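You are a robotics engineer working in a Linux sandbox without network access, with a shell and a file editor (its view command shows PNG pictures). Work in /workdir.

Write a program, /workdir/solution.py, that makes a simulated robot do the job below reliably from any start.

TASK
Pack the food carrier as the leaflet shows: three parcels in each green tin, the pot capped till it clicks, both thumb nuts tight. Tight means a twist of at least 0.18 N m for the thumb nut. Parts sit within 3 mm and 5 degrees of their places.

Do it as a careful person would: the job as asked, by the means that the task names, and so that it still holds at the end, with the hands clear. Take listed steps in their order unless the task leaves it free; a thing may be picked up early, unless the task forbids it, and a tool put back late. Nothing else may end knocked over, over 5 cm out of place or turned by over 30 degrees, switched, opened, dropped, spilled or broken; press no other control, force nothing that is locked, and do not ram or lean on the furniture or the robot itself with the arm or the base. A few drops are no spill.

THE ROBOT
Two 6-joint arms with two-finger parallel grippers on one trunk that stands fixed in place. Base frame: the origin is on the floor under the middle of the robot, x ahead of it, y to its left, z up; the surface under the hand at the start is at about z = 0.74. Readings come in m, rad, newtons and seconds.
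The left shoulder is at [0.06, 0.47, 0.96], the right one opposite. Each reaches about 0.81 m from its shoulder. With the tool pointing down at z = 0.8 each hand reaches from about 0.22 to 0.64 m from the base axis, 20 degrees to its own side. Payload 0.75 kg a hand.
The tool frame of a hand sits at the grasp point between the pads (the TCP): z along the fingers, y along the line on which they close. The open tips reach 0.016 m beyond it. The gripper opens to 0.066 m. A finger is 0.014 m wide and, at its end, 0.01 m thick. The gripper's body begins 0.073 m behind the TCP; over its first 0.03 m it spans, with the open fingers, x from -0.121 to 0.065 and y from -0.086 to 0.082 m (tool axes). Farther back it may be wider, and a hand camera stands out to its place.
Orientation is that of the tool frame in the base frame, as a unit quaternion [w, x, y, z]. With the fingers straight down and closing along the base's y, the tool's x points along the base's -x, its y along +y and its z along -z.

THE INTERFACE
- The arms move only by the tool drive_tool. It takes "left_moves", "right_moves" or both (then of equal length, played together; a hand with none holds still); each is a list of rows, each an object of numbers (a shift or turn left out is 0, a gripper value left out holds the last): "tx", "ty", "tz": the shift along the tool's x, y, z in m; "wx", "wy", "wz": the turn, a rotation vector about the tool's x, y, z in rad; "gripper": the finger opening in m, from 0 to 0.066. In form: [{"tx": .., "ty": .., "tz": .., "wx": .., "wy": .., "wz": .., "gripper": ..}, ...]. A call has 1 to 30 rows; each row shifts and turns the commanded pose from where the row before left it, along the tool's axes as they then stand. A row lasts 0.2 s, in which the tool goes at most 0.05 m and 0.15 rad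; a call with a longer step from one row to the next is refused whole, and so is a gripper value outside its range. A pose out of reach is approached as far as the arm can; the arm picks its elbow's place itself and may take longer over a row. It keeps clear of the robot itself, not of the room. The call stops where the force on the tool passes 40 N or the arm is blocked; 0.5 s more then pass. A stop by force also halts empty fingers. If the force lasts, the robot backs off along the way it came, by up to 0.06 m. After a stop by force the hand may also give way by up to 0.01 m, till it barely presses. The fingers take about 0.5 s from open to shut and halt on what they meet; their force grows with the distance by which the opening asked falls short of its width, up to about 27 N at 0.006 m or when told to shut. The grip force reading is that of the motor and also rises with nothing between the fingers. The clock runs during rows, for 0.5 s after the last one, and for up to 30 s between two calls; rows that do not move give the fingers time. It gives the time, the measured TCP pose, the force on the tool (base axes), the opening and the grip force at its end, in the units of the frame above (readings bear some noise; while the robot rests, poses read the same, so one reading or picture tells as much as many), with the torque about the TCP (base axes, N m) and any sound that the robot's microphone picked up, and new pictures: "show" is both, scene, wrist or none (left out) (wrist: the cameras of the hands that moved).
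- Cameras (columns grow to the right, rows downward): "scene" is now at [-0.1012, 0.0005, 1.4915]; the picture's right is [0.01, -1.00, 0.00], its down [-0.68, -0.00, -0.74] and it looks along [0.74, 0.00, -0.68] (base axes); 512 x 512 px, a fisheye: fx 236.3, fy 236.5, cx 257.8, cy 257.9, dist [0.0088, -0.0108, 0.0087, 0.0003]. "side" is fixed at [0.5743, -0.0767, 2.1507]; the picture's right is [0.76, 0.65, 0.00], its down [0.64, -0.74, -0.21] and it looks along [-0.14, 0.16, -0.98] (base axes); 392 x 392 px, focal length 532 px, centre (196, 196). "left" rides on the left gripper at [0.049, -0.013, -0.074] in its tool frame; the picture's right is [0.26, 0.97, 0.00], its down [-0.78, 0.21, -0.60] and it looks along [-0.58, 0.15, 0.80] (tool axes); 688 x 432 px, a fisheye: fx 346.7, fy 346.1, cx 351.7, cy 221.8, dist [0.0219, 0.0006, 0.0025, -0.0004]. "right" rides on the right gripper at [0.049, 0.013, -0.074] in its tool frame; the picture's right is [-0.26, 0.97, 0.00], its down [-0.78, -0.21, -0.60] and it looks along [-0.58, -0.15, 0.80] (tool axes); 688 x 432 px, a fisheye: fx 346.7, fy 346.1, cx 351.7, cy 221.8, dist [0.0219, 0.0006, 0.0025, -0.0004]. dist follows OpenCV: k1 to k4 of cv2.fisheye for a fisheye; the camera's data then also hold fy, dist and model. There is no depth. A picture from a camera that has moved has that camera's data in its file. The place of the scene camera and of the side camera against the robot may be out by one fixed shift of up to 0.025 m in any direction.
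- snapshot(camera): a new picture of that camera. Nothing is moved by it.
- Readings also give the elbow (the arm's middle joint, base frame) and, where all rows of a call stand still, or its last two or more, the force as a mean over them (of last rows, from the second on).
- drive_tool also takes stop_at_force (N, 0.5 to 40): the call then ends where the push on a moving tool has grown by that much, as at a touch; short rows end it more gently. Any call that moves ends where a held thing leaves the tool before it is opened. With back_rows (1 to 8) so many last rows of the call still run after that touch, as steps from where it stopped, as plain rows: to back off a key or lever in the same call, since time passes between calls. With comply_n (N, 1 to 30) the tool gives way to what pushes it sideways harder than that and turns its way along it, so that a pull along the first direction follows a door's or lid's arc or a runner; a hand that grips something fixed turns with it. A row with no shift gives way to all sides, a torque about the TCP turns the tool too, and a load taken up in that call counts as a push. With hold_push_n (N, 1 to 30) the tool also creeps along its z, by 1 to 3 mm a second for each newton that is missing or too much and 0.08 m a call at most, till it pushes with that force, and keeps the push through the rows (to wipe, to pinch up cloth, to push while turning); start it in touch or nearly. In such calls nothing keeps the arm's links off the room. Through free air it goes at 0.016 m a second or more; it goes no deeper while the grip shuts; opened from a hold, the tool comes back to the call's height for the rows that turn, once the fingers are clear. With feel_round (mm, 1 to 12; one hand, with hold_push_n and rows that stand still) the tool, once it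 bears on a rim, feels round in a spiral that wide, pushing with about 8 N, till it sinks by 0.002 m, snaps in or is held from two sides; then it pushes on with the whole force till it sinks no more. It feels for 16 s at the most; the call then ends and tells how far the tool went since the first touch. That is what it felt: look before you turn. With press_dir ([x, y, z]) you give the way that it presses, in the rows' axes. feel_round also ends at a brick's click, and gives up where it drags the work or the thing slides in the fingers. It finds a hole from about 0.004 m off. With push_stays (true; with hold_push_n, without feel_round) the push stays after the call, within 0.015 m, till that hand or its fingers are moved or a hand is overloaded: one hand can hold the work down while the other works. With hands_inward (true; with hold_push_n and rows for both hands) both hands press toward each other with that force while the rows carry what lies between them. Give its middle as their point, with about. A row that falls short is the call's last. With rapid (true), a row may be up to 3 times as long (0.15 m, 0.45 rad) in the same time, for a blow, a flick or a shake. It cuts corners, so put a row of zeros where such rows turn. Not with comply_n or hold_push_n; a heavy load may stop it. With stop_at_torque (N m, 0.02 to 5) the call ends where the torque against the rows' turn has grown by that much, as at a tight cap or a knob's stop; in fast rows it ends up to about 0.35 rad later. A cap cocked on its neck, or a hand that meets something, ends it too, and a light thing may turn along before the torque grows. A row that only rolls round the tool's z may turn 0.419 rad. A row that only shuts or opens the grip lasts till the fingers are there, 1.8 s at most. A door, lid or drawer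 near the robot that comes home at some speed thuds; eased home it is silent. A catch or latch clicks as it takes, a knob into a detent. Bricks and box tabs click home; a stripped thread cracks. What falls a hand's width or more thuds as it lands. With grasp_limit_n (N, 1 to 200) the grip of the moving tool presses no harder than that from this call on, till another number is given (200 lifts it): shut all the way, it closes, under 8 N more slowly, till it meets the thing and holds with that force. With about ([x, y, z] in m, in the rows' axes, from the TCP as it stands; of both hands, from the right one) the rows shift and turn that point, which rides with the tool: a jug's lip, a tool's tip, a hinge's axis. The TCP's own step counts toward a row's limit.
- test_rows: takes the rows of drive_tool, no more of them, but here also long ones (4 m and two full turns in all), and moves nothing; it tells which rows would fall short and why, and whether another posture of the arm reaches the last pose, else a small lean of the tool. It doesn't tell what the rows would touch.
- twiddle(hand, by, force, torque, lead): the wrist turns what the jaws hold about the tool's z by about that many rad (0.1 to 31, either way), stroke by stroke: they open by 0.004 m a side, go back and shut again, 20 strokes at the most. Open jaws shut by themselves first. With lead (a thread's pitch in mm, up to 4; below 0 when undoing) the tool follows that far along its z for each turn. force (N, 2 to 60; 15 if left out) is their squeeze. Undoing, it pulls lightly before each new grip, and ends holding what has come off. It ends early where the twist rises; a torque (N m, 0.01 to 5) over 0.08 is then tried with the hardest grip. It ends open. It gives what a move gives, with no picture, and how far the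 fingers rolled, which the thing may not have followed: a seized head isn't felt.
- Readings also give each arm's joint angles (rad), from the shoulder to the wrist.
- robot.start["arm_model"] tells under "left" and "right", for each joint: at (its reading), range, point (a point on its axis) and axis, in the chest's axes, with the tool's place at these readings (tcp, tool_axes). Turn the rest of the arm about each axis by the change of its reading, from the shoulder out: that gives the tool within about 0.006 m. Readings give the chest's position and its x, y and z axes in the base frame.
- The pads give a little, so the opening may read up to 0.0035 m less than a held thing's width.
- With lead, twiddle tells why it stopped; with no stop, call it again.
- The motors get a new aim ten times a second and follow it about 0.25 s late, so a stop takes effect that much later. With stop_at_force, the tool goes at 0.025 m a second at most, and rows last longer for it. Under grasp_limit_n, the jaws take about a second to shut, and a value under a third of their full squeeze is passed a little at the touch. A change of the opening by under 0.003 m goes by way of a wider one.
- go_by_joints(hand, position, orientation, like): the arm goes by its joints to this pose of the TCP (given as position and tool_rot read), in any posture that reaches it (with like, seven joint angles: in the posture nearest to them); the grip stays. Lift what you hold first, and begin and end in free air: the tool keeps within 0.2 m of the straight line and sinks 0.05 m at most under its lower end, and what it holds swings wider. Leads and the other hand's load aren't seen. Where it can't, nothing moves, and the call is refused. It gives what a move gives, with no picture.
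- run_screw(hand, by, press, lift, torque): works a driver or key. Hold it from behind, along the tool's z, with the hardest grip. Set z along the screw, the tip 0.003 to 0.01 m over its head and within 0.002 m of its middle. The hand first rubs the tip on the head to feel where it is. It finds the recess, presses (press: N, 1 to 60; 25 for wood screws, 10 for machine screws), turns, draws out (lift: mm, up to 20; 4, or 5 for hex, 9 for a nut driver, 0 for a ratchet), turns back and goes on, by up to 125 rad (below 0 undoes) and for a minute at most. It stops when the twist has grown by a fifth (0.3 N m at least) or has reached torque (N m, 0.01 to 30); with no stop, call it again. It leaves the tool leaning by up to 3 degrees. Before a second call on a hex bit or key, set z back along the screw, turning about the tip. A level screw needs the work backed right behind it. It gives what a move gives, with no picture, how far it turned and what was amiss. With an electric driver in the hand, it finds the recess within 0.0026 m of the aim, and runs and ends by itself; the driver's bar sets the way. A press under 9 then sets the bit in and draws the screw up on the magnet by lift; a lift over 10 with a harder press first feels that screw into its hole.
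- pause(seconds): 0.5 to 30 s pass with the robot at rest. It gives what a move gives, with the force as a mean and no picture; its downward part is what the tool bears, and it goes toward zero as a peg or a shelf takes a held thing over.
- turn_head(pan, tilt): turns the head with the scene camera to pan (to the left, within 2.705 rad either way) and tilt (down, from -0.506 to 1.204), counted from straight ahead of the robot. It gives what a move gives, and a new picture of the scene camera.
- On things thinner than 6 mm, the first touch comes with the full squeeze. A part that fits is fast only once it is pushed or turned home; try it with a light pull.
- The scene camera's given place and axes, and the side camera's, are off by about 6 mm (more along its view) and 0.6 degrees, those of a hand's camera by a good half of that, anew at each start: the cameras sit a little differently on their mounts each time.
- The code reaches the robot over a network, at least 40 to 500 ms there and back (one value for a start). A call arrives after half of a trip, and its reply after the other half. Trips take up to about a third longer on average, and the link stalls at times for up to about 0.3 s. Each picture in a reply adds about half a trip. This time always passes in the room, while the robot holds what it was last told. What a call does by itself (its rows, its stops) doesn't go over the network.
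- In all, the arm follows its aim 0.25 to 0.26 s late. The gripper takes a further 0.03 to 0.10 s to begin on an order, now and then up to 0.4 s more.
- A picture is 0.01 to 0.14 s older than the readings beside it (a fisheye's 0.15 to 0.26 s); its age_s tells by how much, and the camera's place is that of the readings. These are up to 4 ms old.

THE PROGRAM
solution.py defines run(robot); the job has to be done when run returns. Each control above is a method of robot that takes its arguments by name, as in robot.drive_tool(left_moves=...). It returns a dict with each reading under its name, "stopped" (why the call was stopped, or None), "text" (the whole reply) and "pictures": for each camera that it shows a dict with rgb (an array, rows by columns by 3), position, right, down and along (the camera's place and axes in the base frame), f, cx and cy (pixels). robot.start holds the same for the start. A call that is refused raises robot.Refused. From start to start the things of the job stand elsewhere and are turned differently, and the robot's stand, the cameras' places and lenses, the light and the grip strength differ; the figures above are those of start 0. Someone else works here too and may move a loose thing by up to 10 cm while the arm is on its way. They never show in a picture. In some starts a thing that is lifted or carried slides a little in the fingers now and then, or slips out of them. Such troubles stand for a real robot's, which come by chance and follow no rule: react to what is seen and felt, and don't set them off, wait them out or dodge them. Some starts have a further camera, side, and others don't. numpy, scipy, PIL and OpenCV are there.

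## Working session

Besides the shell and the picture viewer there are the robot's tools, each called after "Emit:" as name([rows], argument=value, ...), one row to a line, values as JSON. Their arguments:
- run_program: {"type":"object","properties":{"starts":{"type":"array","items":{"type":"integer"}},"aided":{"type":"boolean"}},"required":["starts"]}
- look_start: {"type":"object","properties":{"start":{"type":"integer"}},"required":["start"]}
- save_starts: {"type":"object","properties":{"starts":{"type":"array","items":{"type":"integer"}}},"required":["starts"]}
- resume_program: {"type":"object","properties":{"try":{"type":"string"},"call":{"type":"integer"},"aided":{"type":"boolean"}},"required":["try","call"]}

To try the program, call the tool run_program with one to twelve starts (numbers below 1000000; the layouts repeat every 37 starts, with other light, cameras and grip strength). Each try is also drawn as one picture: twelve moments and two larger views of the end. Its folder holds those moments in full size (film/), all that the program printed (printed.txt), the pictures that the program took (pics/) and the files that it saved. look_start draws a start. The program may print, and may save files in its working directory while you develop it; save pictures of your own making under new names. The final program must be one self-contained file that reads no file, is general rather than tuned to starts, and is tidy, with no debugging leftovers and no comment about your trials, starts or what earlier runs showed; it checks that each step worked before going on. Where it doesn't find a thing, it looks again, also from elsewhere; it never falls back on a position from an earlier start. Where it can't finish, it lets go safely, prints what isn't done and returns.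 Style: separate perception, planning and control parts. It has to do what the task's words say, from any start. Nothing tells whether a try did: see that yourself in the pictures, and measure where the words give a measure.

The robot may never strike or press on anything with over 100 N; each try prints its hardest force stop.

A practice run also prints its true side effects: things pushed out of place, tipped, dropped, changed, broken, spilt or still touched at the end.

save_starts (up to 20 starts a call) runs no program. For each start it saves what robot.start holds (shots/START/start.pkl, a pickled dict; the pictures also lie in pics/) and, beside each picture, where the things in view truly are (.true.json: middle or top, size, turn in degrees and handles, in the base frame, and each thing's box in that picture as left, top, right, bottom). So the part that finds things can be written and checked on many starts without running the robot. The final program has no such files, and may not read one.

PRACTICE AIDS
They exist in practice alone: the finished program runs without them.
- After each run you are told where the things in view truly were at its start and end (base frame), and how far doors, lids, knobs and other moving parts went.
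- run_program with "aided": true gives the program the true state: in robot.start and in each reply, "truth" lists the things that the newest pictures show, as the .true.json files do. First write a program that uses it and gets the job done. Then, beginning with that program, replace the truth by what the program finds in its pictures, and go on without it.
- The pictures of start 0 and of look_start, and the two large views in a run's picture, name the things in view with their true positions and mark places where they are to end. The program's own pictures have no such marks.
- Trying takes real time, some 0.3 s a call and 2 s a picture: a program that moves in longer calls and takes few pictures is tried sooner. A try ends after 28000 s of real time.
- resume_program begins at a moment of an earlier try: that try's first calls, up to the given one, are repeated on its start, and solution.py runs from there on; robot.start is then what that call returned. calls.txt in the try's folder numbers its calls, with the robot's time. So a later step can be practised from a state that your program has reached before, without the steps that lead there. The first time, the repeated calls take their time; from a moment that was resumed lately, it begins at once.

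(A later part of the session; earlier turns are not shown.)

```bash
cd /workdir; cat src/n_handle.py
```

```text
# ======================================================================================
# Control: looking, picking up and putting down
# ======================================================================================

# Poses of the tool for the survey and for waiting: x, y, z, and yaw and pitch in degrees.
SURVEY_VIEWS = {
    'left': [(0.32, 0.15, 1.02, 0, -10), (0.42, 0.05, 0.97, 80, 0), (0.48, 0.30, 0.97, 90, 0), (0.34, 0.45, 1.02, 0, -15),
             (0.46, 0.62, 0.97, -80, 0), (0.46, 0.36, 1.0, -150, 0), (0.32, 0.40, 0.96, -80, 0)],
    'right': [(0.33, -0.30, 1.02, 0, -15), (0.48, -0.25, 0.97, 10, 0), (0.48, -0.25, 0.97, 90, 0), (0.32, -0.22, 0.97, 90, 0),
              (0.32, -0.03, 0.97, 75, 10), (0.32, -0.03, 1.02, 0, -10), (0.44, -0.10, 0.98, -70, 0)],
}
WAITING = {'left': (0.33, 0.5, 1.03, 0, 0), 'right': (0.3, -0.35, 1.03, 0, 0)}


def tool_at(x, y, z, yaw, pitch):
    return tool_down((x, y, z), yaw * DEG, pitch * DEG)


class Hands:
    """Both arms, of which one works while the other waits, and the thing that it holds."""

    def __init__(self, robot, scene):
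        self.arms = {name: Arm(robot, name) for name in ('left', 'right')}
        self.planner = Planner({name: arm.camera for name, arm in self.arms.items()})
        self.scene, self.arm = scene, self.arms['right']
        self.held, self.grip = None, None

    @property
    def reach(self):
        return self.planner.reaches[self.arm.name]

    def clear_of(self, tool, z):
        """The pose, raised as far as is needed to keep the hand above this height."""
        return raised(tool, max(0.0, z - apply(tool, hand_points(self.arm.name, round(self.arm.opening, 3)))[:, 2].min()))

    def room(self, without=None, focus=None):
        return Room(self.scene.ground, [thing for thing in self.scene.things if thing is not without], focus)

    def free_spots(self, thing):
        """Where there is room to set a thing down."""
        radius = max(thing.kind.half_size) + 22 * MM * (thing.kind in ROUND_PARTS)
        spots = self.scene.ground.free_spots(radius + 8 * MM)
        return spots[self.room(thing).gaps(spots[:, None] + UP * 12 * MM + circle(radius, 0, 24)[0]) > 16 * MM]

    # ---- Moves

    def check(self):
        if self.held:
            self.held.pose = self.arm.pose @ inverse(self.grip)
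            if self.arm.opening < HANDLING[self.held.kind].widths[0]:
                raise Trouble(f'the {self.held.kind.name} has slipped out of the fingers')
        if self.arm.stopped:
            raise Trouble(f'the {self.arm.name} arm {self.arm.stopped}')

    def move(self, *goals, **options):
        self.arm.move(*goals, **options)
        self.check()

    def rise(self, height):
        self.arm.rebase()
        self.move(self.reach.drawn_in(raised(self.arm.pose, height)[None])[0], pace=0.5)

    def nudge(self, goal):
        self.arm.trim(goal[:3, 3] - self.arm.pose[:3, 3])
        self.arm.rebase()
        self.check()

    def lower(self, goal, tolerance=1.5 * MM):
        """Goes slowly down to a pose, and makes up for what the arm misses of its height unless it has touched something."""
        self.move(goal, pace=0.25)
        for _ in range(3):
            excess = self.arm.pose[2, 3] - goal[2, 3]
            if -2 * tolerance < excess < tolerance or excess > 0 and self.arm.bearing > 12:
                break
            self.arm.rebase()
            if excess < 0:
                self.move(raised(goal, 4 * MM), goal, pace=0.1)
            else:
                self.nudge(goal)
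        if self.arm.pose[2, 3] - goal[2, 3] > 3.5 * MM:
            raise Trouble(f'something is in the way of the {self.arm.name} hand')

    def settle(self, goal, tolerance):
        """Brings the tool onto a pose that it is near. Each try comes slowly from above, so that the joints lag alike.

        Where the joints run more freely than is allowed for, the tool overshoots; a plain shift then takes that back.
        """
        last = np.zeros(3)
        for _ in range(5):
            self.arm.rebase()
            error = difference(self.arm.pose, goal)
            if np.hypot(*error[:2]) + 0.03 * np.linalg.norm(error[3:]) < tolerance:
                break
            if dot(error[:3], last) < -(3 * MM) ** 2:
                self.nudge(goal)
            else:
                self.move(raised(goal, 4 * MM), goal, pace=0.1)
            last = error[:3]
        self.arm.rebase()

    def way_to(self, goal, opening=0.0, carried=None):
        """Legs to a pose that keep clear of all that is known and that the robot says it can follow, or None."""
        arm, (thing, grip) = self.arm, carried or (self.held, self.grip)
        body, room = hand_points(arm.name, round(max(arm.opening, opening), 3)), self.room(thing)
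        if thing:
            body = np.vstack([body, apply(inverse(grip), foot_points(thing.kind))])
        for stops in ([arm.aimed, goal], [arm.aimed, tool_at(*WAITING[arm.name]), goal]):
            legs = [leg for start, end in zip(stops, stops[1:]) for leg in route(self.reach, room, body, start, end, self.held is not None)]
            if arm.reaches(*legs):
                return legs
        return None

    def travel(self, *choices, opening=None):
        """Goes to the first of these poses that there is a way to."""
        for goal in choices:
            legs = self.way_to(goal, opening or 0.0)
            if legs:
                self.arm.follow(*legs, opening=opening)
                self.check()
                return self.arm.rebase()
        raise Trouble(f'the {self.arm.name} arm cannot go there')

    def park(self):
        self.travel(tool_at(*WAITING[self.arm.name]))

    def use(self, name):
        if self.arm.name != name:
            self.park()
            self.arm = self.arms[name]

    # ---- Looks

    def look_from(self, *choices):
        self.travel(*choices, opening=WIDEST_OPENING)
        return self.arm.look()

    def look_at(self, point, distance, yaw, aside=18 * DEG):
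        return self.look_from(*self.planner.views(self.arm.name, self.room(), point, distance, yaw, aside))

    def survey(self):
        survey = Survey([arm.camera for arm in self.arms.values()])
        for name, views in SURVEY_VIEWS.items():
            self.use(name)
            for view in views:
                survey.add(self.look_from(tool_at(*view), raised(tool_at(*view), 20 * MM)))
                for arm in self.arms.values():
                    arm.rebase()
        self.scene.chart(survey)

    def search(self, kind, near):
        """Finds a thing: first round the point where it was last known, then all over the table."""
        names = sorted(self.arms, key=lambda name: flat_distance(self.arms[name].chain.shoulder, near) - 0.15 * (name == self.arm.name))
        spot, outward = np.r_[near[:2], self.scene.level(kind, near)], self.planner.reaches[names[0]].outward(near)
        looks = [(names[0], self.planner.views(names[0], self.room(), spot, 0.3, outward + swing * DEG)) for swing in (0, 80, -80)]
        looks += [(name, [tool_at(*view)]) for name in names for view in SURVEY_VIEWS[name]]
        for name, views in looks:
            self.use(name)
            views = [view for view in views[:2] if self.way_to(view, WIDEST_OPENING)]
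            thing = views and self.scene.discover(self.look_from(views[0]), kind, near)
            if thing:
                note_thing('found', thing)  #dev
                return thing
        raise Missing(f'no {kind.name} can be found')

    def find_again(self, thing):
        self.scene.loose.remove(thing)
        try:
            thing.pose = self.search(thing.kind, thing.position).pose
        finally:
            self.scene.loose.append(thing)
        if thing.kind is NUT and not self.scene.is_at_rod(thing.position):
            self.examine(thing)

    def examine(self, nut):
        """Finds which way up a nut lies, by one look from above and one at a slant."""
        middle = apply(nut.pose, NUT_MIDDLE)
        outward = self.reach.outward(middle)
        slanting = [view for aside in (55, 35, 15) for view in self.planner.views(self.arm.name, self.room(), middle, 0.19, outward, aside * DEG)]
        pictures = [self.look_from(*slanting), self.look_at(middle, 0.16, outward + 70 * DEG)]
        nut.pose = fallen_nut(pictures, np.r_[middle[:2], self.scene.level(NUT, middle)])[1].pose
        note_thing('examined', nut, np.arccos(nut.pose[2, 2]) / DEG)  #dev

    def inspect(self):
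        """A picture of the carrier from above, by which its pose is brought up to date."""
        self.use('left')
        for swing, distance in ((0, 0.15), (0, 0.24), (60 * DEG, 0.24)):
            frame = self.scene.frame
            outward = self.reach.outward(frame.position)
            yaw = outward + wrapped(yaw_of(frame.pose) + np.pi / 2 + swing - outward, np.pi)
            picture = self.look_at(frame.position + UP * S.rod_z, distance, yaw, 17 * DEG)
            if self.scene.follow_carrier(picture):
                note_thing('frame', frame)  #dev
                return picture
        raise Trouble('the carrier is not where it was')

    def confirm(self, thing, picture, spread, least=0.4):
        if not refit(picture, [thing], spread, least=least):
            raise Trouble(f'the {thing.kind.name} is not where it was')

    def measure_held(self):
        """Finds how the thing sits in the fingers. Returns the picture, with what the thing hides marked."""
        arm, thing = self.arm, self.held
        picture, thing.pose = arm.look(), arm.pose @ inverse(self.grip)
        if not refit_held(picture, thing, apply(arm.pose, (PAD_X, 0, FINGERTIP_Z - 4 * MM))):
            raise Trouble(f'the {thing.kind.name} has shifted in the fingers')
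        self.grip = inverse(thing.pose) @ arm.pose
        note_thing('held', thing)  #dev
        outline = foot_points(thing.kind)
        picture.hide(apply(thing.pose, np.vstack([outline, outline + UP * thing.kind.level])))
        return picture

    # ---- Gripping

    def pick_up(self, thing, grip):
        arm, way, large = self.arm, HANDLING[thing.kind], thing.kind in ROUND_PARTS
        tool, above = thing.pose @ grip, thing.kind.height - way.tips + 10 * MM
        if large:
            picture = self.look_at(thing.position + UP * thing.kind.level, 0.25, np.arctan2(-tool[0, 1], tool[1, 1]), 20 * DEG)
        else:
            picture = self.look_from(raised(tool, 30 * MM) @ pose(-UP * 30 * MM))
        self.confirm(thing, picture, spread_of(5, 0.3, 0.1, 5))
        note_thing('seen', thing)  #dev
        if large:
            self.travel(raised(thing.pose @ grip, above), opening=way.opening)
        else:
            self.move(raised(thing.pose @ grip, above), pace=0.6, opening=way.opening)
        self.confirm(thing, arm.look(), spread_of(2, 0.3, 0.1, 0.3 if large else 2), 0.15)
        note_thing('near', thing)  #dev
        self.settle(raised(thing.pose @ grip, above), 2 * MM)
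        self.lower(thing.pose @ grip, min(0.7 * way.tips, 2 * MM))
        arm.grip(0.0, grasp_limit_n=way.force)
        if not way.widths[0] < arm.opening < way.widths[1]:
            raise Trouble(f'the fingers missed the {thing.kind.name}')
        self.held, self.grip = thing, inverse(thing.pose) @ arm.pose
        self.move(raised(thing.pose @ grip, 35 * MM), pace=0.5)
        self.measure_held()

    def let_go(self, play=12 * MM):
        """Opens the fingers and draws them up. If they then prove to be wedged in something, they go back and try with less play."""
        self.check()
        arm, width, release = self.arm, self.arm.opening, self.arm.pose
        opening, self.held = min(width + play, WIDEST_OPENING), None
        arm.grip(opening)
        self.rise(45 * MM)
        if arm.opening < opening - 0.8 * MM:
            self.move(raised(release, 2 * MM), pace=0.25)
            arm.grip(width + 1 * MM)
            self.rise(45 * MM)

    def set_down(self, rest):
        thing = self.held
        self.travel(raised(rest @ self.grip, 20 * MM))
        with contextlib.suppress(Trouble):
            self.measure_held()
        self.move(self.clear_of(rest @ self.grip, self.scene.ground.level(rest[:3, 3])), pace=0.25)
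        self.let_go()
        thing.pose = upright(*thing.position[:2], rest[2, 3], yaw_of(thing.pose))

    def choose(self, thing, transfers):
        """The first of these transfers whose poses the robot says that it reaches, or None."""
        for transfer in transfers:
            self.use(transfer.arm)
            if all(self.way_to(placed @ transfer.grip, carried=(thing, transfer.grip)) for placed in (thing.pose, transfer.goal)):
                return transfer
        return None

    def stand_up(self, nut):
        """Turns a nut that has toppled upright, a quarter turn at a time."""
        for _ in range(4):
            transfer = self.choose(nut, self.planner.turnings(nut, self.room(nut), self.free_spots(nut)))
            if transfer is None:
                break
            note('turning', transfer.arm, transfer.cost, 'to', np.arccos(transfer.goal[2, 2]) / DEG, transfer.goal[:3, 3] * 1e3)  #dev
            self.pick_up(nut, transfer.grip)
            self.set_down(transfer.goal)
            self.find_again(nut)
            if not is_toppled(nut):
                return
        raise Trouble('the thumb nut cannot be stood upright')

    def fetch(self, thing, placings):
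        """Gets a thing into the left hand, in stages if need be. Returns the goal that suits the grip."""
        if is_toppled(thing):
            self.stand_up(thing)
        for _ in range(5):
            room = self.room(thing, thing.position)
            transfer = self.choose(thing, self.planner.transfers(thing, placings, room, self.free_spots(thing)))
            pull = (transfer is None or self.planner.is_awkward(thing)) and self.planner.pull(thing, room, self.scene.ground)
            if pull:
                note('pull', thing.kind.name, pull[0], pull[1] * 1e3, transfer and transfer.cost)  #dev
                self.pull(thing, *pull)
            elif transfer:
                note('plan', thing.kind.name, transfer.arm, 'relay' if transfer.is_relay else 'direct', transfer.cost, 'tilt', tilt_of(transfer.grip) / DEG, 'grip', transfer.grip[:3, 3] * 1e3, 'goal', transfer.goal[:3, 3] * 1e3)  #dev
                self.pick_up(thing, transfer.grip)
                if not transfer.is_relay:
                    return transfer.goal
                self.set_down(transfer.goal)
            else:
                break
        raise Trouble(f'the {thing.kind.name} is out of reach')

    def come_free(self):
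        """Ends with an empty hand in free air, whatever went wrong. A thing that is still held is set down."""
        arm, thing = self.arm, self.held
        arm.hold_still()
        if thing and arm.opening > HANDLING[thing.kind].widths[0]:
            self.rise(10 * MM)
            self.set_down(self.planner.resting_place(arm.name, thing, self.grip, self.room(thing), self.free_spots(thing)))
        else:
            self.held = None
            if arm.opening > 1 * MM and arm.squeeze > 5:
                arm.grip(min(arm.opening + 6 * MM, WIDEST_OPENING))
            self.rise(50 * MM)

    # ---- Work with shut fingertips

    def poise(self, thing, point):
        """Brings the shut fingertips just over a point on a thing. Returns the pose in which they would touch it."""
        tool = self.planner.touch(self.arm.name, point, self.room(thing, point))[1]
        self.travel(raised(tool, 30 * MM), opening=0.0)
        self.move(raised(tool, 10 * MM), pace=0.4)
        self.settle(raised(tool, 10 * MM), 1.5 * MM)
        return tool

    def press(self, thing, point):
        """Presses ever harder on a point of a thing till it clicks."""
        arm, clicks, tool = self.arm, self.arm.clicks, self.poise(thing, point)
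        for depth in np.array([4, 7, 10, 13]) * MM:
            arm.move(raised(tool, -depth), pace=0.15)
            if arm.clicks > clicks or arm.stopped:
                break
        self.move(raised(tool, 40 * MM), pace=0.4)

    def slide(self, thing, point, shift):
        """Bears lightly on a point of a thing and draws it along. The arm rises once it is under way, so it aims deeper then."""
        arm, tool = self.arm, raised(self.poise(thing, point), -3 * MM)
        self.move(tool, pace=0.15)
        start, share = arm.pose[:3, 3], min(1.0, 20 * MM / np.linalg.norm(shift))
        sunk = raised(tool, -0.25 * share * np.linalg.norm(shift))
        arm.follow([shifted(sunk, share * shift), shifted(sunk, shift)], pace=0.2)
        self.check()
        for _ in range(3):
            rest = (start + shift - arm.pose[:3, 3]) * (1, 1, 0)
            if 0.5 * MM < np.linalg.norm(rest) < 5 * MM:
                arm.trim(rest)
        note_thing('slid', thing, (arm.pose[:3, 3] - start) * 1e3)  #dev
        thing.pose = shifted(thing.pose, shift)
        self.rise(40 * MM)

    def pull(self, thing, name, shift):
        """Slides a thing that lies too far away or too near the robot to where it can be gripped."""
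        self.use(name)
        self.confirm(thing, self.look_at(thing.position, 0.2, self.reach.outward(thing.position), 30 * DEG), spread_of(5, 0.3, 0.1, 5))
        note_thing('seen', thing)  #dev
        self.slide(thing, thing.position + UP * thing.kind.height, shift)
        self.find_again(thing)
```

```bash
cd /workdir; cat src/n_handle2.py src/n_job.py; cat dev/hooks.py
```

```text
# ======================================================================================
# Control: turning a nut
# ======================================================================================

class Spanner:
    """Turns a nut that stands on its rod, by strokes of the wrist alone. The fingertips stay above the lid."""

    SWING, MOST_STROKES = 2.6, 14
    LIGHT_GRIP, FIRM_GRIP = 20, 28
    SNUG, TIGHT = 0.12, 0.21

    def __init__(self, hands, nut):
        self.hands, self.arm, self.nut, self.frame = hands, hands.arm, nut, hands.scene.frame

    @property
    def height(self):
        return self.nut.position[2] - self.frame.position[2]

    @property
    def grip_point(self):
        return np.r_[self.nut.position[:2], self.frame.position[2] + max(self.height + 5 * MM, OVER_LID_Z)]

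    def find_nut(self):
        self.hands.confirm(self.nut, self.arm.look(), spread_of(2, 1.5, 0.2, 1))
        note_thing('nut', self.nut, self.height * 1e3)  #dev

    def approach(self):
        def above(height):
            return tool_down(self.grip_point + UP * (FINGERTIP_Z + height), outward)

        outward = self.hands.reach.outward(self.nut.position)
        self.hands.travel(above(25 * MM), opening=38 * MM)
        self.find_nut()
        self.hands.settle(above(20 * MM), 1.5 * MM)
        self.hands.lower(above(0.5 * MM))
        self.arm.relax()

    def centre(self):
        off = self.grip_point - apply(self.arm.pose, (0, 0, FINGERTIP_Z))
        if np.linalg.norm(off) > 0.7 * MM:
            self.arm.trim(0.8 * off)

    def wind(self, angle=SWING):
        """Brings the open fingers round to where a stroke begins."""
        self.arm.grip(32 * MM)
        self.centre()
        self.arm.roll_to(angle)
        self.hands.check()
        self.find_nut()
        self.centre()

    def stroke(self, angle, force, step, **options):
        """Grips and turns. Returns whether a stop on torque has ended the turn."""
        arm = self.arm
        arm.grip(0.0, grasp_limit_n=force)
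        if arm.opening < HANDLING[NUT].widths[0]:
            raise Trouble('the fingers missed the thumb nut')
        arm.roll_to(max(arm.aim[5] - angle, -self.SWING), step, **options)
        note('   j6', float(arm.joints[5] / DEG), 'tq', float(arm.twist * 1e3), 'sq', arm.squeeze, truths('thumb nut', 'carrier frame', 'carrier lid'))  #dev
        if 'torque' in (arm.stopped or ''):
            return True
        self.hands.check()
        return False

    def run_down(self, height):
        """Turns the nut down to this height over the frame's foot. Returns whether it has got snug before that."""
        stops = 0
        for _ in range(self.MOST_STROKES):
            self.wind()
            angle = 2 * np.pi * (self.height - height) / THREAD_PITCH
            is_snug = stops == 2 or (stops == 1 and self.height < NUT_SEAT_Z + 0.5 * MM)
            if is_snug or angle < 1.5:
                return is_snug
            stops = stops + 1 if self.stroke(angle, self.LIGHT_GRIP, 0.2, stop_at_torque=self.SNUG) else 0
        raise Trouble('the thumb nut does not go down')

    def ease_off(self):
        self.wind(-np.pi / 4)
        self.stroke(-np.pi, self.FIRM_GRIP, 0.2)

    def tighten(self):
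        """Turns till the twist is reached twice running. The wrist springs back after a stop, so a plain stroke comes last."""
        stops = 0
        for _ in range(self.MOST_STROKES // 2):
            self.wind()
            if stops == 2:
                return self.stroke(0.9, self.FIRM_GRIP, 0.07)
            stops = stops + 1 if self.stroke(1.7, self.FIRM_GRIP, 0.07, stop_at_torque=self.TIGHT) else 0
        raise Trouble('the thumb nut does not get tight')

    def leave(self):
        self.arm.hold_still()
        self.hands.let_go()
        self.arm.roll_to(0.0)


# ======================================================================================
# The job
# ======================================================================================

@dataclass
class Seat:
    """The place of a part on another one."""
    kind: Kind
    base: Thing
    place: np.ndarray

    def poses(self, lift=0.0):
        return np.array([raised(self.base.pose @ self.place @ upright(0, 0, 0, yaw), lift) for yaw in HANDLING[self.kind].turns])

    def nearest(self, thing):
        return min(self.poses(), key=lambda seated: abs(difference(thing.pose, seated)[5]))

    def has(self, thing, shift, lift, angle):
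        """Whether a thing is here, to within so much across, in height and in its turn."""
        step = difference(thing.pose, self.nearest(thing))
        turned = np.linalg.norm(step[3:]) if HANDLING[self.kind].turns == BOTH_WAYS else tilt_of(thing.pose)
        return np.linalg.norm(step[:2]) < shift and abs(step[2]) < lift and turned < angle


class Job:
    """The leaflet's steps. Each one checks its result, and can begin anew from whatever a mishap has left."""

    TRIES = 7

    def __init__(self, robot):
        self.scene = Scene()
        self.hands = Hands(robot, self.scene)
        self.part, self.clicks_before_cap = None, 0
        self.done = 0  #dev

    def next_part(self, kind):
        middle = self.scene.frame.position if self.scene.carrier else np.array([0.35, 0.25, TABLE_Z])
        if not any(thing.kind is kind for thing in self.scene.loose):
            self.scene.loose.append(self.hands.search(kind, middle))
        self.part = min((thing for thing in self.scene.loose if thing.kind is kind),
                        key=lambda thing: flat_distance(thing.position, middle) + cramping(thing.position) * 50 * MM)
        return self.part

    def bring(self, thing, seat, lift, height, opening, steepest=np.pi):
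        """Fetches a part and holds it this high over its seat. Returns the place that it will be let go in."""
        room = Room(self.scene.ground, self.scene.tiers if thing.kind not in ROUND_PARTS else [self.scene.frame], seat.base.position)
        goal = self.hands.fetch(thing, self.hands.planner.placings(thing.kind, seat.poses(lift), room, opening, steepest))
        self.hands.travel(raised(goal @ self.hands.grip, height))
        return inverse(seat.base.pose) @ goal

    def aim(self, seat, place, height, tolerance):
        """Looks at the held part and at the carrier below it, and lines them up at this height."""
        hands = self.hands
        if self.scene.has_moved(hands.measure_held()):
            raise Trouble('the carrier is not where it was')
        note_thing('base', seat.base)  #dev
        above = raised(seat.base.pose @ place @ hands.grip, height)
        if np.linalg.norm(difference(above, hands.arm.pose)[3:]) > 12 * DEG:
            raise Trouble(f'the {seat.kind.name} has turned in the fingers')
        hands.move(above, pace=0.25)
        hands.settle(above, tolerance)

    def review(self, thing, seat, spread):
        """Looks where a part has ended."""
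        thing.pose = seat.nearest(thing)
        picture = self.hands.inspect()
        if not refit(picture, [thing], spread):
            raise Trouble(f'the {thing.kind.name} is not in its place')
        if thing.kind in ROUND_PARTS:
            self.scene.follow_rods(picture)
        note_thing('packed', thing, md(difference(thing.pose, seat.nearest(thing))))  #dev

    def accept(self, thing, seat, *tolerances):
        if not seat.has(thing, *tolerances):
            raise Trouble(f'the {thing.kind.name} does not sit right')
        self.scene.pack(thing)

    def take_frame(self):
        if not self.scene.carrier:
            self.scene.pack(self.next_part(FRAME))
        self.hands.inspect()

    def thread(self, seat, place, touch):
        """Lowers the held part's ears over the rods' tips, which they meet at this height, circling wider at each try."""
        hands, shares = self.hands, np.linspace(0, 1, 25)[1:]
        for radius in np.arange(4) * MM:
            self.aim(seat, place, touch + 10 * MM, 0.9 * MM)
            seated, grip = seat.base.pose @ place, hands.grip
            hands.move(raised(seated @ grip, touch + 2 * MM), pace=0.2)
            circling = heading(4 * np.pi * shares) * radius * np.minimum(1, 4 * np.minimum(shares, 1 - shares))[:, None]
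            hands.arm.follow([shifted(seated @ grip, shift + UP * (touch + 2 * MM - 9 * MM * share)) for share, shift in zip(shares, circling)], pace=0.05)
            hands.check()
            hands.measure_held()
            sunk = seated[2, 3] + touch - apply(hands.held.pose, RODS)[:, 2]
            note('threaded', radius * 1e3, md(difference(inverse(hands.grip), inverse(grip))), sunk * 1e3)  #dev
            if sunk.min() > 3 * MM and np.linalg.norm(difference(inverse(hands.grip), inverse(grip))[3:5]) < 2 * DEG:
                return
            hands.move(raised(seated @ grip, touch + 14 * MM), pace=0.3)
        raise Trouble(f'the {seat.kind.name} does not go over the rods')

    def stack(self, kind):
        hands, frame, z = self.hands, self.scene.frame, self.scene.next_tier_height
        thing, seat, tolerances = self.next_part(kind), Seat(kind, frame, pose(UP * z)), (3 * MM, 3 * MM, 4 * DEG)
        if not seat.has(thing, *tolerances):
            touch = S.rod_z - z - (0 if kind is LID else S.ear_z - 6 * MM)
            place = self.bring(thing, seat, 0, touch + (20 if kind is LID else 32) * MM, 20 * MM)
            self.aim(seat, place, touch + 12 * MM, 2 * MM)
            self.thread(seat, place, touch)
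            hands.move(raised(frame.pose @ place @ hands.grip, 8 * MM), pace=0.5)
            hands.arm.rebase()
            hands.move(raised(frame.pose @ place @ hands.grip, 0.5 * MM), pace=0.2)
            hands.let_go(16 * MM)
            self.review(thing, seat, spread_of(2, 1, 0.5, 2))
        self.accept(thing, seat, *tolerances)

    def lay_parcel(self, lane):
        """Beside the wall the fingers have no room at the floor, so there the parcel is let go a little higher."""
        hands, tin = self.hands, self.scene.tiers[-1]
        thing, seat = self.next_part(PARCEL), Seat(PARCEL, tin, pose((0, lane * LANE_PITCH, TIN_FLOOR_Z)))
        if not seat.has(thing, 15 * MM, 10 * MM, 25 * DEG):
            drop = 12.5 * MM if lane else 6 * MM if len(self.scene.tiers) == 2 else 3 * MM
            place = self.bring(thing, seat, drop, 45 * MM - drop, 32 * MM, 11 * DEG)
            self.aim(seat, place, 12 * MM, 2 * MM)
            self.aim(seat, place, 8 * MM, 1 * MM)
            hands.lower(hands.clear_of(tin.pose @ place @ hands.grip, (tin.pose @ place)[2, 3] + HANDLING[PARCEL].tips - 0.5 * MM))
            hands.let_go(4 * MM)
            self.review(thing, seat, spread_of(3, 0.3, 0.3, 4))
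        checkpoint('laid', self)  #dev
        for _ in range(4):
            if seat.has(thing, 2.2 * MM, 3 * MM, 3.5 * DEG):
                break
            self.straighten(thing, seat)
        self.accept(thing, seat, 2.7 * MM, 3 * MM, 4.5 * DEG)

    def straighten(self, parcel, seat):
        """Slides a parcel into its place: by its middle, or if it lies askew, by the end that is farther off."""
        seated = seat.nearest(parcel)
        askew = abs(difference(parcel.pose, seated)[5]) > 3 * DEG
        spots = np.array([(x, 0, PARCEL.height) for x in ((-18 * MM, 18 * MM) if askew else (0,))])
        points, shifts = apply(parcel.pose, spots), (apply(seated, spots) - apply(parcel.pose, spots)) * (1, 1, 0)
        worst = np.linalg.norm(shifts, axis=1).argmax()
        self.hands.use('left')
        self.hands.slide(parcel, points[worst], shifts[worst])
        self.review(parcel, seat, spread_of(3, 0.3, 0.3, 4))

    def seat_pot(self):
        hands, tin = self.hands, self.scene.tiers[-1]
        thing, seat, tolerances = self.next_part(POT), Seat(POT, tin, pose(UP * TIN_FLOOR_Z)), (2.5 * MM, 3.5 * MM, 4 * DEG)
        if not seat.has(thing, *tolerances):
            place = self.bring(thing, seat, 0.5 * MM, 45 * MM, 57 * MM, 21 * DEG)
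            self.aim(seat, place, 18 * MM, 2 * MM)
            self.aim(seat, place, 14 * MM, 0.9 * MM)
            hands.move(tin.pose @ place @ hands.grip, pace=0.2)
            hands.let_go(10 * MM)
            self.review(thing, seat, spread_of(3, 2, 1, 1))
        self.accept(thing, seat, *tolerances)
        self.clicks_before_cap = hands.arms['left'].clicks

    def cap_pot(self):
        def has_clicked():
            return hands.arms['left'].clicks > self.clicks_before_cap

        hands, pot = self.hands, self.scene.carrier[-1]
        thing, seat = self.next_part(CAP), Seat(CAP, pot, pose(UP * CAP_SEAT_Z))
        if not seat.has(thing, 3 * MM, 6 * MM, 8 * DEG) and not has_clicked():
            place = self.bring(thing, seat, 0, 40 * MM, 64 * MM, 21 * DEG)
            self.aim(seat, place, 20 * MM, 2 * MM)
            self.aim(seat, place, 16 * MM, 0.9 * MM)
            hands.move(raised(pot.pose @ place @ hands.grip, 3 * MM), pace=0.15)
            hands.let_go(10 * MM)
            self.review(thing, seat, spread_of(3, 3, 3, 1))
        if not has_clicked():
            if not seat.has(thing, 4 * MM, 8 * MM, 12 * DEG):
                raise Trouble('the cap lies askew on the pot')
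            hands.use('left')
            hands.press(thing, apply(thing.pose, UP * CAP.height))
            self.review(thing, seat, spread_of(3, 3, 1, 1))
        if not has_clicked():
            raise Trouble('the cap did not click')
        self.scene.pack(thing)

    def start_nut(self, rod, height):
        """Puts a nut on a rod and turns it down to this height, or to just short of the lid."""
        hands, frame = self.hands, self.scene.frame
        thing, seat = self.next_part(NUT), Seat(NUT, frame, pose(rod + UP * NUT_START_Z))
        if seat.has(thing, 6 * MM, 9 * MM, 10 * DEG):
            hands.use('left')
            spanner = Spanner(hands, thing)
            spanner.approach()
        else:
            place = self.bring(thing, seat, 0, 41 * MM, 36 * MM, 1 * DEG)
            self.aim(seat, place, 38 * MM, 2 * MM)
            self.aim(seat, place, 11 * MM, 0.7 * MM)
            hands.move(raised(frame.pose @ place @ hands.grip, -1.5 * MM), pace=0.1)
            hands.measure_held()
            if not seat.has(thing, 2.5 * MM, 2.5 * MM, 6 * DEG):
                raise Trouble('the thumb nut did not go onto its rod')
            spanner, hands.held = Spanner(hands, thing), None
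            hands.arm.relax()
            spanner.stroke(np.pi, spanner.LIGHT_GRIP, 0.3, stop_at_torque=spanner.SNUG)
        if spanner.run_down(height):
            spanner.ease_off()
        spanner.leave()
        thing.pose = frame.pose @ pose(rod + UP * spanner.height)
        self.scene.pack(thing)

    def tighten(self, rod):
        hands, frame = self.hands, self.scene.frame
        hands.inspect()
        thing = min((thing for thing in self.scene.carrier if thing.kind is NUT), key=lambda nut: flat_distance(nut.position, apply(frame.pose, rod)))
        thing.pose = at_height(frame.pose @ pose(rod), thing.position[2])
        spanner = Spanner(hands, thing)
        spanner.approach()
        spanner.run_down(ALL_THE_WAY)
        spanner.tighten()
        if spanner.height > NUT_SEAT_Z + 2.5 * MM:
            raise Trouble('the thumb nut binds above the lid')
        spanner.leave()

    def steps(self):
        """Both nuts are brought close to the lid before either is tightened: held down by one ear only, it would tip."""
        do = functools.partial
        parcels = [(f'a parcel in its {name} lane', do(self.lay_parcel, lane)) for name, lane in (('middle', 0), ('second', -1), ('third', 1))]
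        return [('finding the frame', self.take_frame),
                ('the first green tin', do(self.stack, GREEN_TIN)), *parcels,
                ('the second green tin', do(self.stack, GREEN_TIN)), *parcels,
                ('the yellow tin', do(self.stack, SAUCE_TIN)), ('the pot', self.seat_pot), ('the cap', self.cap_pot), ('the lid', do(self.stack, LID)),
                ('the first thumb nut', do(self.start_nut, RODS[0], NUT_SEAT_Z + 1.4 * MM)), ('a look at the carrier', self.hands.inspect),
                ('the second thumb nut', do(self.start_nut, RODS[1], ALL_THE_WAY)),
                ('tightening the first nut', do(self.tighten, RODS[0])), ('tightening the second nut', do(self.tighten, RODS[1]))]

    def recover(self):
        """Frees the hand, and finds the carrier and the part in work anew."""
        at_carrier = self.scene.carrier and flat_distance(self.hands.arm.pose[:3, 3], self.scene.frame.position) < 0.15
        self.hands.come_free()
        if self.part in self.scene.loose:
            self.hands.find_again(self.part)
        if at_carrier:
            self.hands.inspect()

    def attempt(self, step):
        for tried in range(1, self.TRIES + 1):
            try:
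                if tried > 1:
                    self.recover()
                return step()
            except Trouble as trouble:
                note('TROUBLE', trouble)  #dev
                if tried == self.TRIES:
                    raise

    def work(self):
        steps = self.steps()
        del steps[:self.done]  #dev
        try:
            if not self.scene.ground:
                self.attempt(self.hands.survey)
            while steps:
                checkpoint(f'step {self.done}', self)  #dev
                self.attempt(steps[0][1])
                del steps[0]
                self.done += 1  #dev
            print('The carrier is packed: the cap has clicked and both thumb nuts are tight.')
        except (Trouble, Missing) as trouble:
            print(f'Stopped, since {trouble}. Not done: {", ".join(name for name, _ in steps)}.')
            with contextlib.suppress(Trouble):
                self.hands.come_free()
        with contextlib.suppress(Trouble):
            self.hands.park()


def run(robot):
    Job(robot).work()

# ---- development hooks
import pickle, io, base64, zlib, time, traceback
np.set_printoptions(precision=1,suppress=True,linewidth=220)
class Dev: robot=None; lines=[]; pictures=[]; base=0; saves={}; t0=0
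class Logged:
    def __init__(s,robot): s._r=robot; s.start=robot.start; s.Refused=robot.Refused; s.log=[('start',{},robot.start)]
    def __getattr__(s,name):
        f=getattr(s._r,name)
        def g(**kw):
            r=f(**kw); s.log.append((name,kw,{k:v for k,v in r.items() if k!='pictures'})); return r
        return g
def calls(): return Dev.base+len(Dev.robot.log)-1 if Dev.robot else 0
def note(*a): Dev.lines.append(f'{calls():3d} '+' '.join(f'{x:.2f}' if isinstance(x,float) else str(x) for x in a))
def md(d): return np.asarray(d)/([MM]*3+[DEG]*3)
def note_move(a):
    extra=[l[:200] for l in odd_lines(a.text) if not l.startswith('stop')]
    note(' ',a.name[0],'p',a.pose[:3,3]*1e3,'e',md(difference(a.pose,a.aimed)),'F',a.force,'w',a.opening*1e3,a.stopped or '',*extra)
def note_picture(p): p.i=calls(); p.marks=[]; p.state=[]; Dev.pictures.append(p)
def note_fit(*sightings):
    for s in sightings:
        if getattr(s.picture,'state',None) is not None and s.thing: s.picture.state.append((s.thing.kind.name,s.thing.pose.copy()))
        if hasattr(s.picture,'marks'): s.picture.marks.append((s.picture.project(apply(s.placed,s.points)),(s.weights>0.25)&(np.abs(s.misses())<1.5),s.visible))
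def truth_of(kind,near):
    names={'carrier frame':FRAME,'ribbed tin':GREEN_TIN,'sauce tin':SAUCE_TIN,'carrier lid':LID,'steamed leaf parcel':PARCEL,'chilli paste pot':POT,'pot cap':CAP,'thumb nut':NUT}
    T=[r['truth'] for n,k,r in Dev.robot.log if r.get('truth')]
    c=[t for t in (T[-1] if T else []) if names.get(t['name']) is kind and np.linalg.norm(np.subtract(t['centre'],near))<0.09]
    return min(c,key=lambda t:np.linalg.norm(np.subtract(t['centre'],near))) if c else None
def note_thing(tag,th,*more):
    c=apply(th.pose,(0,0,th.kind.height/2)); t=truth_of(th.kind,c)
    e='' if t is None else f"err {(c-t['centre'])*1e3} yaw {wrapped(yaw_of(th.pose)/DEG-t['yaw'],180):.1f} truetilt {t['tilt']}"
    note(tag,th.kind.name,th.position*1e3,f'yaw {yaw_of(th.pose)/DEG:.1f} tilt {tilt_of(th.pose)/DEG:.1f}',e,*more)
class Saver(pickle.Pickler):
    def persistent_id(s,o):
        if isinstance(o,type) and globals().get(o.__name__) is o and o.__module__==Dev.__module__: return ('g',o.__name__)
        if isinstance(o,Kind): return ('k',o.name)
        if isinstance(o,Logged): return ('r','')
        if isinstance(o,Picture): return ('n','')
    def reducer_override(s,o):
        if type(o).__module__==Dev.__module__ and not isinstance(o,type) and hasattr(o,'__dict__'): return object.__new__,(type(o),),o.__dict__
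        return NotImplemented
class Loader(pickle.Unpickler):
    def persistent_load(s,p): return {'g':lambda:globals()[p[1]],'k':lambda:[k for k in KINDS if k.name==p[1]][0],'r':lambda:Dev.robot,'n':lambda:None}[p[0]]()
def frozen(o):
    b=io.BytesIO(); Saver(b).dump(o); return b.getvalue()
def thawed(b): return Loader(io.BytesIO(b)).load()
def checkpoint(name,job):
    Dev.saves[calls()]=(name,frozen(job)); note('== checkpoint',name,'t',Dev.robot.log[-1][2].get('time_s',''),'cpu',time.process_time()-Dev.t0)
def dump():
    open('notes.txt','w').write('\n'.join(Dev.lines)+'\n')
    pics=[dict(i=p.i,h='left' if p.camera.chain.shoulder[1]>0 else 'right',jpg=cv2.imencode('.png',p.rgb)[1].tobytes(),joints=p.joints,opening=p.opening,marks=p.marks,state=p.state,white=p.white) for p in Dev.pictures]
    for k in range(0,len(pics),60): pickle.dump(pics[k:k+60],open(f'pics{k//60}.pkl','wb'))
    pickle.dump(dict(pics=[],saves=Dev.saves,log=[(n,k,{a:b for a,b in r.items() if a!='pictures'}) for n,k,r in Dev.robot.log],base=Dev.base),open('log.pkl','wb'))
real_run=globals().get('run')
def run(robot):
    Dev.robot=Logged(robot); Dev.t0=time.process_time()
    try: (globals().get('body') or real_run)(Dev.robot)
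    except Exception: note(traceback.format_exc()); print(calls(),[l for l in Dev.lines if 'checkpoint' in l][-1:],traceback.format_exc().splitlines()[-1])
    finally: dump()
def odd_lines(text):
    import re
    return [l for l in text.split('\n') if not re.match(r'(left|right)_(pos|tool|force|wrist|grip|finger|joint|elbow|mean)|time_s|chest|head pan|.*joints allow',l)]
def truths(*names):
    T=[r['truth'] for n,k,r in Dev.robot.log if r.get('truth')]
    return ' '.join(f"{t['name'][-3:]}{[round(x*1e3) for x in t['centre']]}y{t['yaw']:.0f}t{t['tilt']}" for t in (T[-1] if T else []) if t['name'] in names and t['centre'][2]>0.8)
```

```bash
cd /workdir; cat nf.py; ./nf.py 31_225 120 215 2 | cut -c1-330 | head -120
```

```text
#!/usr/bin/env python3
# nf.py RUN_START a b [level]  : notes, filtered. level 0: things only + big forces, 1: + moves, 2: + fits
import sys,re
r,s=sys.argv[1].split('_'); a,b=int(sys.argv[2]),int(sys.argv[3]); lv=int(sys.argv[4]) if len(sys.argv)>4 else 0
for l in open(f'/workdir/runs/{int(r):03d}_start{s}/notes.txt'):
    m=re.match(r' *(\d+) ',l)
    if not m or not a<=int(m[1])<=b or 'test ok' in l or '    slide' in l or 'checkpoint laid' in l: continue
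    if re.match(r' *\d+   [lr] p ',l):
        F=[float(x) for x in re.search(r'F \[(.*?)\]',l)[1].split()]
        if lv<1 and max(map(abs,F))<17: continue
    elif re.match(r' *\d+   (fit|rods)',l):
        if lv<2: continue
    elif lv<1 and re.match(r' *\d+ (seen|near|base|held|nut|   j6)',l): continue
    print(re.sub(r'np.float64|truetilt','',re.sub(r'  +',' ',l.rstrip()))[:190])
120 l p [399.4 178.4 804.8] e [ 0.4 -0.3 -2.5 0. 0.1 0.1] F [-0.1 -0.4 -6.5] w 40.70
122 plan parcel left direct 2.69 tilt 0.00 grip [-3.5 0. 22. ] goal [294.5 284.3 764. ]
124 l p [398. 182.2 820.8] e [-0.5 -0. -1.2 -0.2 -0.1 -0.1] F [ 0.6 -0.4 4.5] w 65.80
125 fit parcel [ 0.1 0.1 0.2 0. -0. 0.1] support 0.97 0.97
125 seen parcel [395.5 180.5 740.2] yaw -148.1 tilt 0.0 err [ 0.5 -1.5 -0.3] yaw -0.1  0
126 l p [399.6 182.5 784.1] e [ 1.1 0.1 1. 0.1 -0.2 0.3] F [ 1.8 -1.6 4.2] w 42.50
127 fit parcel [-0.1 0.3 0.3 0. -0. 0.1] support 0.88 0.97
127 near parcel [395.5 180.8 740.4] yaw -148.0 tilt 0.0 err [ 0.5 -1.2 -0.1] yaw -0.0  0
128 l p [398. 182.9 761.2] e [-0.4 0.3 -1.3 0.1 0.2 0.2] F [ 1.3 -0.7 3.2] w 42.50
129 l p [397.5 182.5 760.8] e [-0.9 -0.1 -1.7 -0. 0.3 0.1] F [-0.4 0.5 5.8] w 28.10
130 l p [398.1 182.2 796.3] e [-0.4 -0.4 -1.1 0. 0.2 -0.4] F [ 2.2 -2.5 -7.3] w 28.00
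131 fit parcel [-0.7 0.4 0.3 0.2 -0. 0.3] support 0.80 1.00
131 fit parcel [-0.7 0.3 0.5 0.1 0. 0.4] support 0.77 0.96
131 fit parcel [-0.7 0.3 0.5 0.3 0. 0.4] support 0.78 0.98
131 fit parcel [-0.7 0.3 0.5 0.4 0.2 0.3] support 0.73 0.92
131 held parcel [395.3 180.9 776.3] yaw -148.2 tilt 0.2 err [ 0.3 -1.1 0.8] yaw -0.2  0
133 l p [295. 281.7 816.6] e [ 0.5 0.3 0.1 -0.3 -0.1 -0.3] F [ 1.1 -1.6 5.6] w 28.00
134 fit parcel [-0. 0.1 0.1 -0.1 0. 0. ] support 0.75 0.98
134 fit parcel [-0. 0.1 0.2 -0.1 0.1 -0. ] support 0.73 0.96
134 fit parcel [-0. 0.2 0.2 -0.2 0.4 0. ] support 0.75 0.98
134 fit parcel [-0. 0.2 0.3 -0.1 0.4 0.1] support 0.77 1.00
134 held parcel [295. 284.7 796.7] yaw 94.6 tilt 0.5 err [ 2. -0.2 1.2] yaw -0.4  0
134 fit green tin [ 0.1 0.5 -0.1 0. -0. 0. ] support 0.23 0.75
134 base green tin [259.8 281.9 747. ] yaw 94.9 tilt 0.2 err [ 1.8 -1. 0. ] yaw -0.1  0
135 l p [295.1 281.4 796.5] e [ 0.4 -0.3 0.6 -0.2 0.2 0.5] F [ 2.5 -1.4 4.8] w 28.00
136 fit parcel [ 0. -0.1 0.1 -0. -0. -0.1] support 0.67 0.93
136 fit parcel [-0. -0.1 0.1 0.1 0. -0.1] support 0.72 1.00
136 fit parcel [-0. -0. 0.2 0.2 0. -0.2] support 0.69 0.96
136 fit parcel [-0. -0. 0.2 0.1 -0.2 -0.1] support 0.72 1.00
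136 held parcel [295. 284.4 776.6] yaw 95.2 tilt 0.4 err [ 1. -0.5 1.1] yaw 0.2  0
136 fit green tin [-0.2 0. -0. 0. -0. -0. ] support 0.34 0.86
136 base green tin [259.5 282. 747. ] yaw 94.9 tilt 0.2 err [ 1.6 -1. -0. ] yaw -0.1  0
137 l p [294.4 282. 792. ] e [-0. 0.2 0.2 0.2 0. -0. ] F [ 1.4 -0.5 5.9] w 28.00
138 l p [294.7 281.1 785.4] e [ 0.2 -0.8 -0.1 0. -0.1 0. ] F [ 1.8 -1.6 4.7] w 28.00
139 l p [293.3 281. 785.3] e [-1.2 -0.8 -0.2 -0. 0.2 -0.1] F [-0.4 -0.3 0.4] w 32.20
140 l p [294.2 281.7 830.4] e [ 0.9 0.7 0.1 -0. -0.3 -0.1] F [-1.8 0.1 -7.8] w 32.20
142 l p [274.1 292.8 939.3] e [-0.6 0.4 -0.8 -0.1 -0.3 -0.2] F [ 0.9 -0.8 5.2] w 65.80
143 fit green tin [ 1. -0.3 -0.1 0. -0. -0.3] support 0.82 0.97
143 frame frame [260.2 282.5 739.6] yaw 94.5 tilt 0.1 err [ 1.2 -1.6 -0.4] yaw -0.5  0
143 fit parcel [ 0.7 -1.5 0.1 0. -0. 0.1] support 0.86 0.98
143 packed parcel [295.1 283.4 751.5] yaw 95.0 tilt 0.2 err [ 1.1 -1.6 -0. ] yaw -0.0  0 [-0.4 -1.1 0.2 0. 0. 0.4]
143 == checkpoint step 4 t cpu 60.73
145 test left hand would fall short: row 22, 23, 24 (row 22: the arm would meet the robot's body; short by 0.015 m and 0.0 rad; no clear posture reaches the last pose from here; it does with
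146 test left hand would fall short: row 28, 29, 30 (row 28: the arm would meet the robot's body; short by 0.018 m and 0.0 rad; no clear posture reaches the last pose from here; it does with
148 test left hand would fall short: row 22, 23, 24 (row 22: the arm would meet the robot's body; short by 0.015 m and 0.0 rad; no clear posture reaches the last pose from here; it does with
149 test left hand would fall short: row 28, 29, 30 (row 28: the arm would meet the robot's body; short by 0.019 m and 0.0 rad; no clear posture reaches the last pose from here; it does with
151 test left hand would fall short: row 22, 23, 24 (row 22: the arm would meet the robot's body; short by 0.015 m and 0.0 rad; no clear posture reaches the last pose from here; it does with
152 test left hand would fall short: row 28, 29, 30 (row 28: the arm would meet the robot's body; short by 0.018 m and 0.0 rad; no clear posture reaches the last pose from here; it does with
154 test left hand would fall short: row 22, 23, 24 (row 22: the arm would meet the robot's body; short by 0.016 m and 0.0 rad; no clear posture reaches the last pose from here; it does with
155 test left hand would fall short: row 28, 29, 30 (row 28: the arm would meet the robot's body; short by 0.02 m and 0.0 rad; no clear posture reaches the last pose from here; it does with 
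157 test left hand would fall short: row 22, 23, 24 (row 22: the arm would meet the robot's body; short by 0.015 m and 0.0 rad; no clear posture reaches the last pose from here; it does with
158 test left hand would fall short: row 28, 29, 30 (row 28: the arm would meet the robot's body; short by 0.019 m and 0.0 rad; no clear posture reaches the last pose from here; it does with
160 test left hand would fall short: row 22, 23, 24 (row 22: the arm would meet the robot's body; short by 0.016 m and 0.0 rad; no clear posture reaches the last pose from here; it does with
161 test left hand would fall short: row 28, 29, 30 (row 28: the arm would meet the robot's body; short by 0.019 m and 0.0 rad; no clear posture reaches the last pose from here; it does with
163 test left hand would fall short: row 22, 23, 24 (row 22: the arm would meet the robot's body; short by 0.015 m and 0.0 rad; no clear posture reaches the last pose from here; it does with
164 test left hand would fall short: row 28, 29, 30 (row 28: the arm would meet the robot's body; short by 0.018 m and 0.0 rad; no clear posture reaches the last pose from here; it does with
166 test left hand would fall short: row 22, 23, 24 (row 22: the arm would meet the robot's body; short by 0.016 m and 0.0 rad; no clear posture reaches the last pose from here; it does with
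167 test left hand would fall short: row 28, 29, 30 (row 28: the arm would meet the robot's body; short by 0.018 m and 0.0 rad; no clear posture reaches the last pose from here; it does with
169 test left hand would fall short: row 22, 23, 24 (row 22: the arm would meet the robot's body; short by 0.015 m and 0.0 rad; no clear posture reaches the last pose from here; it does with
170 test left hand would fall short: row 28, 29, 30 (row 28: the arm would meet the robot's body; short by 0.017 m and 0.0 rad; no clear posture reaches the last pose from here; it does with
172 test left hand would fall short: row 22, 23, 24 (row 22: the arm would meet the robot's body; short by 0.016 m and 0.0 rad; no clear posture reaches the last pose from here; it does with
173 test left hand would fall short: row 28, 29, 30 (row 28: the arm would meet the robot's body; short by 0.019 m and 0.0 rad; no clear posture reaches the last pose from here; it does with
175 test left hand would fall short: row 22, 23, 24 (row 22: the arm would meet the robot's body; short by 0.016 m and 0.0 rad; no clear posture reaches the last pose from here; it does with
176 test left hand would fall short: row 28, 29, 30 (row 28: the arm would meet the robot's body; short by 0.02 m and 0.0 rad; no clear posture reaches the last pose from here; it does with 
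178 test left hand would fall short: row 22, 23, 24 (row 22: the arm would meet the robot's body; short by 0.015 m and 0.0 rad; no clear posture reaches the last pose from here; it does with
179 test left hand would fall short: row 28, 29, 30 (row 28: the arm would meet the robot's body; short by 0.019 m and 0.0 rad; no clear posture reaches the last pose from here; it does with
179 pull parcel left [ 2.5 39.9 0. ] None
181 l p [288.9 35.5 841.4] e [ 1.2 1.8 -4.4 0.9 -0.2 0. ] F [ 1.8 -3. 5. ] w 65.80
182 fit parcel [-0.4 0.2 -0. 0. -0. -0.1] support 1.00 1.00
182 seen parcel [294.9 -0.1 744. ] yaw 143.6 tilt 0.0 err [-0.1 -1.1 -0.5] yaw -0.4  0
184 l p [297.5 -6. 807.1] e [-0.1 -0.5 0.2 -0. -0. 0.2] F [ 1.8 -2.7 3.8] w 0.00
185 l p [297.4 -5.7 787.3] e [-0.2 -0.2 0.3 0.1 0.1 -0.1] F [ 1.8 -2.3 3.9] w 0.00
186 l p [297.4 -5.6 774. ] e [-0.2 -0.1 0. -0.1 -0.1 -0.2] F [ 0.1 -1.3 3.6] w 0.00
187 l p [299.9 34.2 768. ] e [-0.2 -0.2 -0.9 0.1 0. -0.2] F [ 7.3 -15.4 -5.8] w 0.00
187 slid parcel [294.9 -0.1 744. ] yaw 143.6 tilt 0.0 err [-29.1 -65.1 -0.5] yaw 0.6  0 [ 2.5 39.9 -5.9]
188 l p [299.8 33.9 808.1] e [-0.1 -0.3 0.1 -0.4 -0. 0. ] F [-0.3 -2.1 -6.5] w 0.00
192 l p [292.5 67.9 951.3] e [ 0. 1.7 -2.2 -0.3 -0.1 0.3] F [-2.3 3.1 0.2] w 66.00
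193 fit parcel [-0. 0. -0. -0. -0. 0.1] support 1.00 1.00
193 found parcel [325.3 62.1 744. ] yaw 142.9 tilt 0.0 err [ 1.3 -2.9 -0.5] yaw -0.1  0
195 test left hand would fall short: row 15, 16, 17 (row 15: the arm would meet the robot's body; short by 0.016 m and 0.0 rad; no clear posture reaches the last pose from here; it does with
196 test left hand would fall short: row 28, 29, 30 (row 28: the arm would meet the robot's body; short by 0.015 m and 0.0 rad; no clear posture reaches the last pose from here; it does with
198 test left hand would fall short: row 14, 15, 16 (row 14: the arm would meet the robot's body; short by 0.016 m and 0.0 rad; no clear posture reaches the last pose from here; it does with
199 test left hand would fall short: row 28, 29, 30 (row 28: the arm would meet the robot's body; short by 0.015 m and 0.0 rad; no clear posture reaches the last pose from here; it does with
201 test left hand would fall short: row 15, 16, 17 (row 15: the arm would meet the robot's body; short by 0.016 m and 0.0 rad; no clear posture reaches the last pose from here; it does with
202 test left hand would fall short: row 28, 29, 30 (row 28: the arm would meet the robot's body; short by 0.017 m and 0.0 rad; no clear posture reaches the last pose from here; it does with
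204 test left hand would fall short: row 15, 16, 17 (row 15: the arm would meet the robot's body; short by 0.016 m and 0.0 rad; no clear posture reaches the last pose from here; it does with
205 test left hand would fall short: row 28, 29, 30 (row 28: the arm would meet the robot's body; short by 0.015 m and 0.0 rad; no clear posture reaches the last pose from here; it does with
207 test left hand would fall short: row 15, 16, 17 (row 15: the arm would meet the robot's body; short by 0.016 m and 0.0 rad; no clear posture reaches the last pose from here; it does with
208 test left hand would fall short: row 28, 29, 30 (row 28: the arm would meet the robot's body; short by 0.017 m and 0.0 rad; no clear posture reaches the last pose from here; it does with
210 test left hand would fall short: row 15, 16, 17 (row 15: the arm would meet the robot's body; short by 0.016 m and 0.0 rad; no clear posture reaches the last pose from here; it does with
211 test left hand would fall short: row 28, 29, 30 (row 28: the arm would meet the robot's body; short by 0.017 m and 0.0 rad; no clear posture reaches the last pose from here; it does with
213 test left hand would fall short: row 15, 16, 17 (row 15: the arm would meet the robot's body; short by 0.016 m and 0.0 rad; no clear posture reaches the last pose from here; it does with
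214 test left hand would fall short: row 28, 29, 30 (row 28: the arm would meet the robot's body; short by 0.017 m and 0.0 rad; no clear posture reaches the last pose from here; it does with
```

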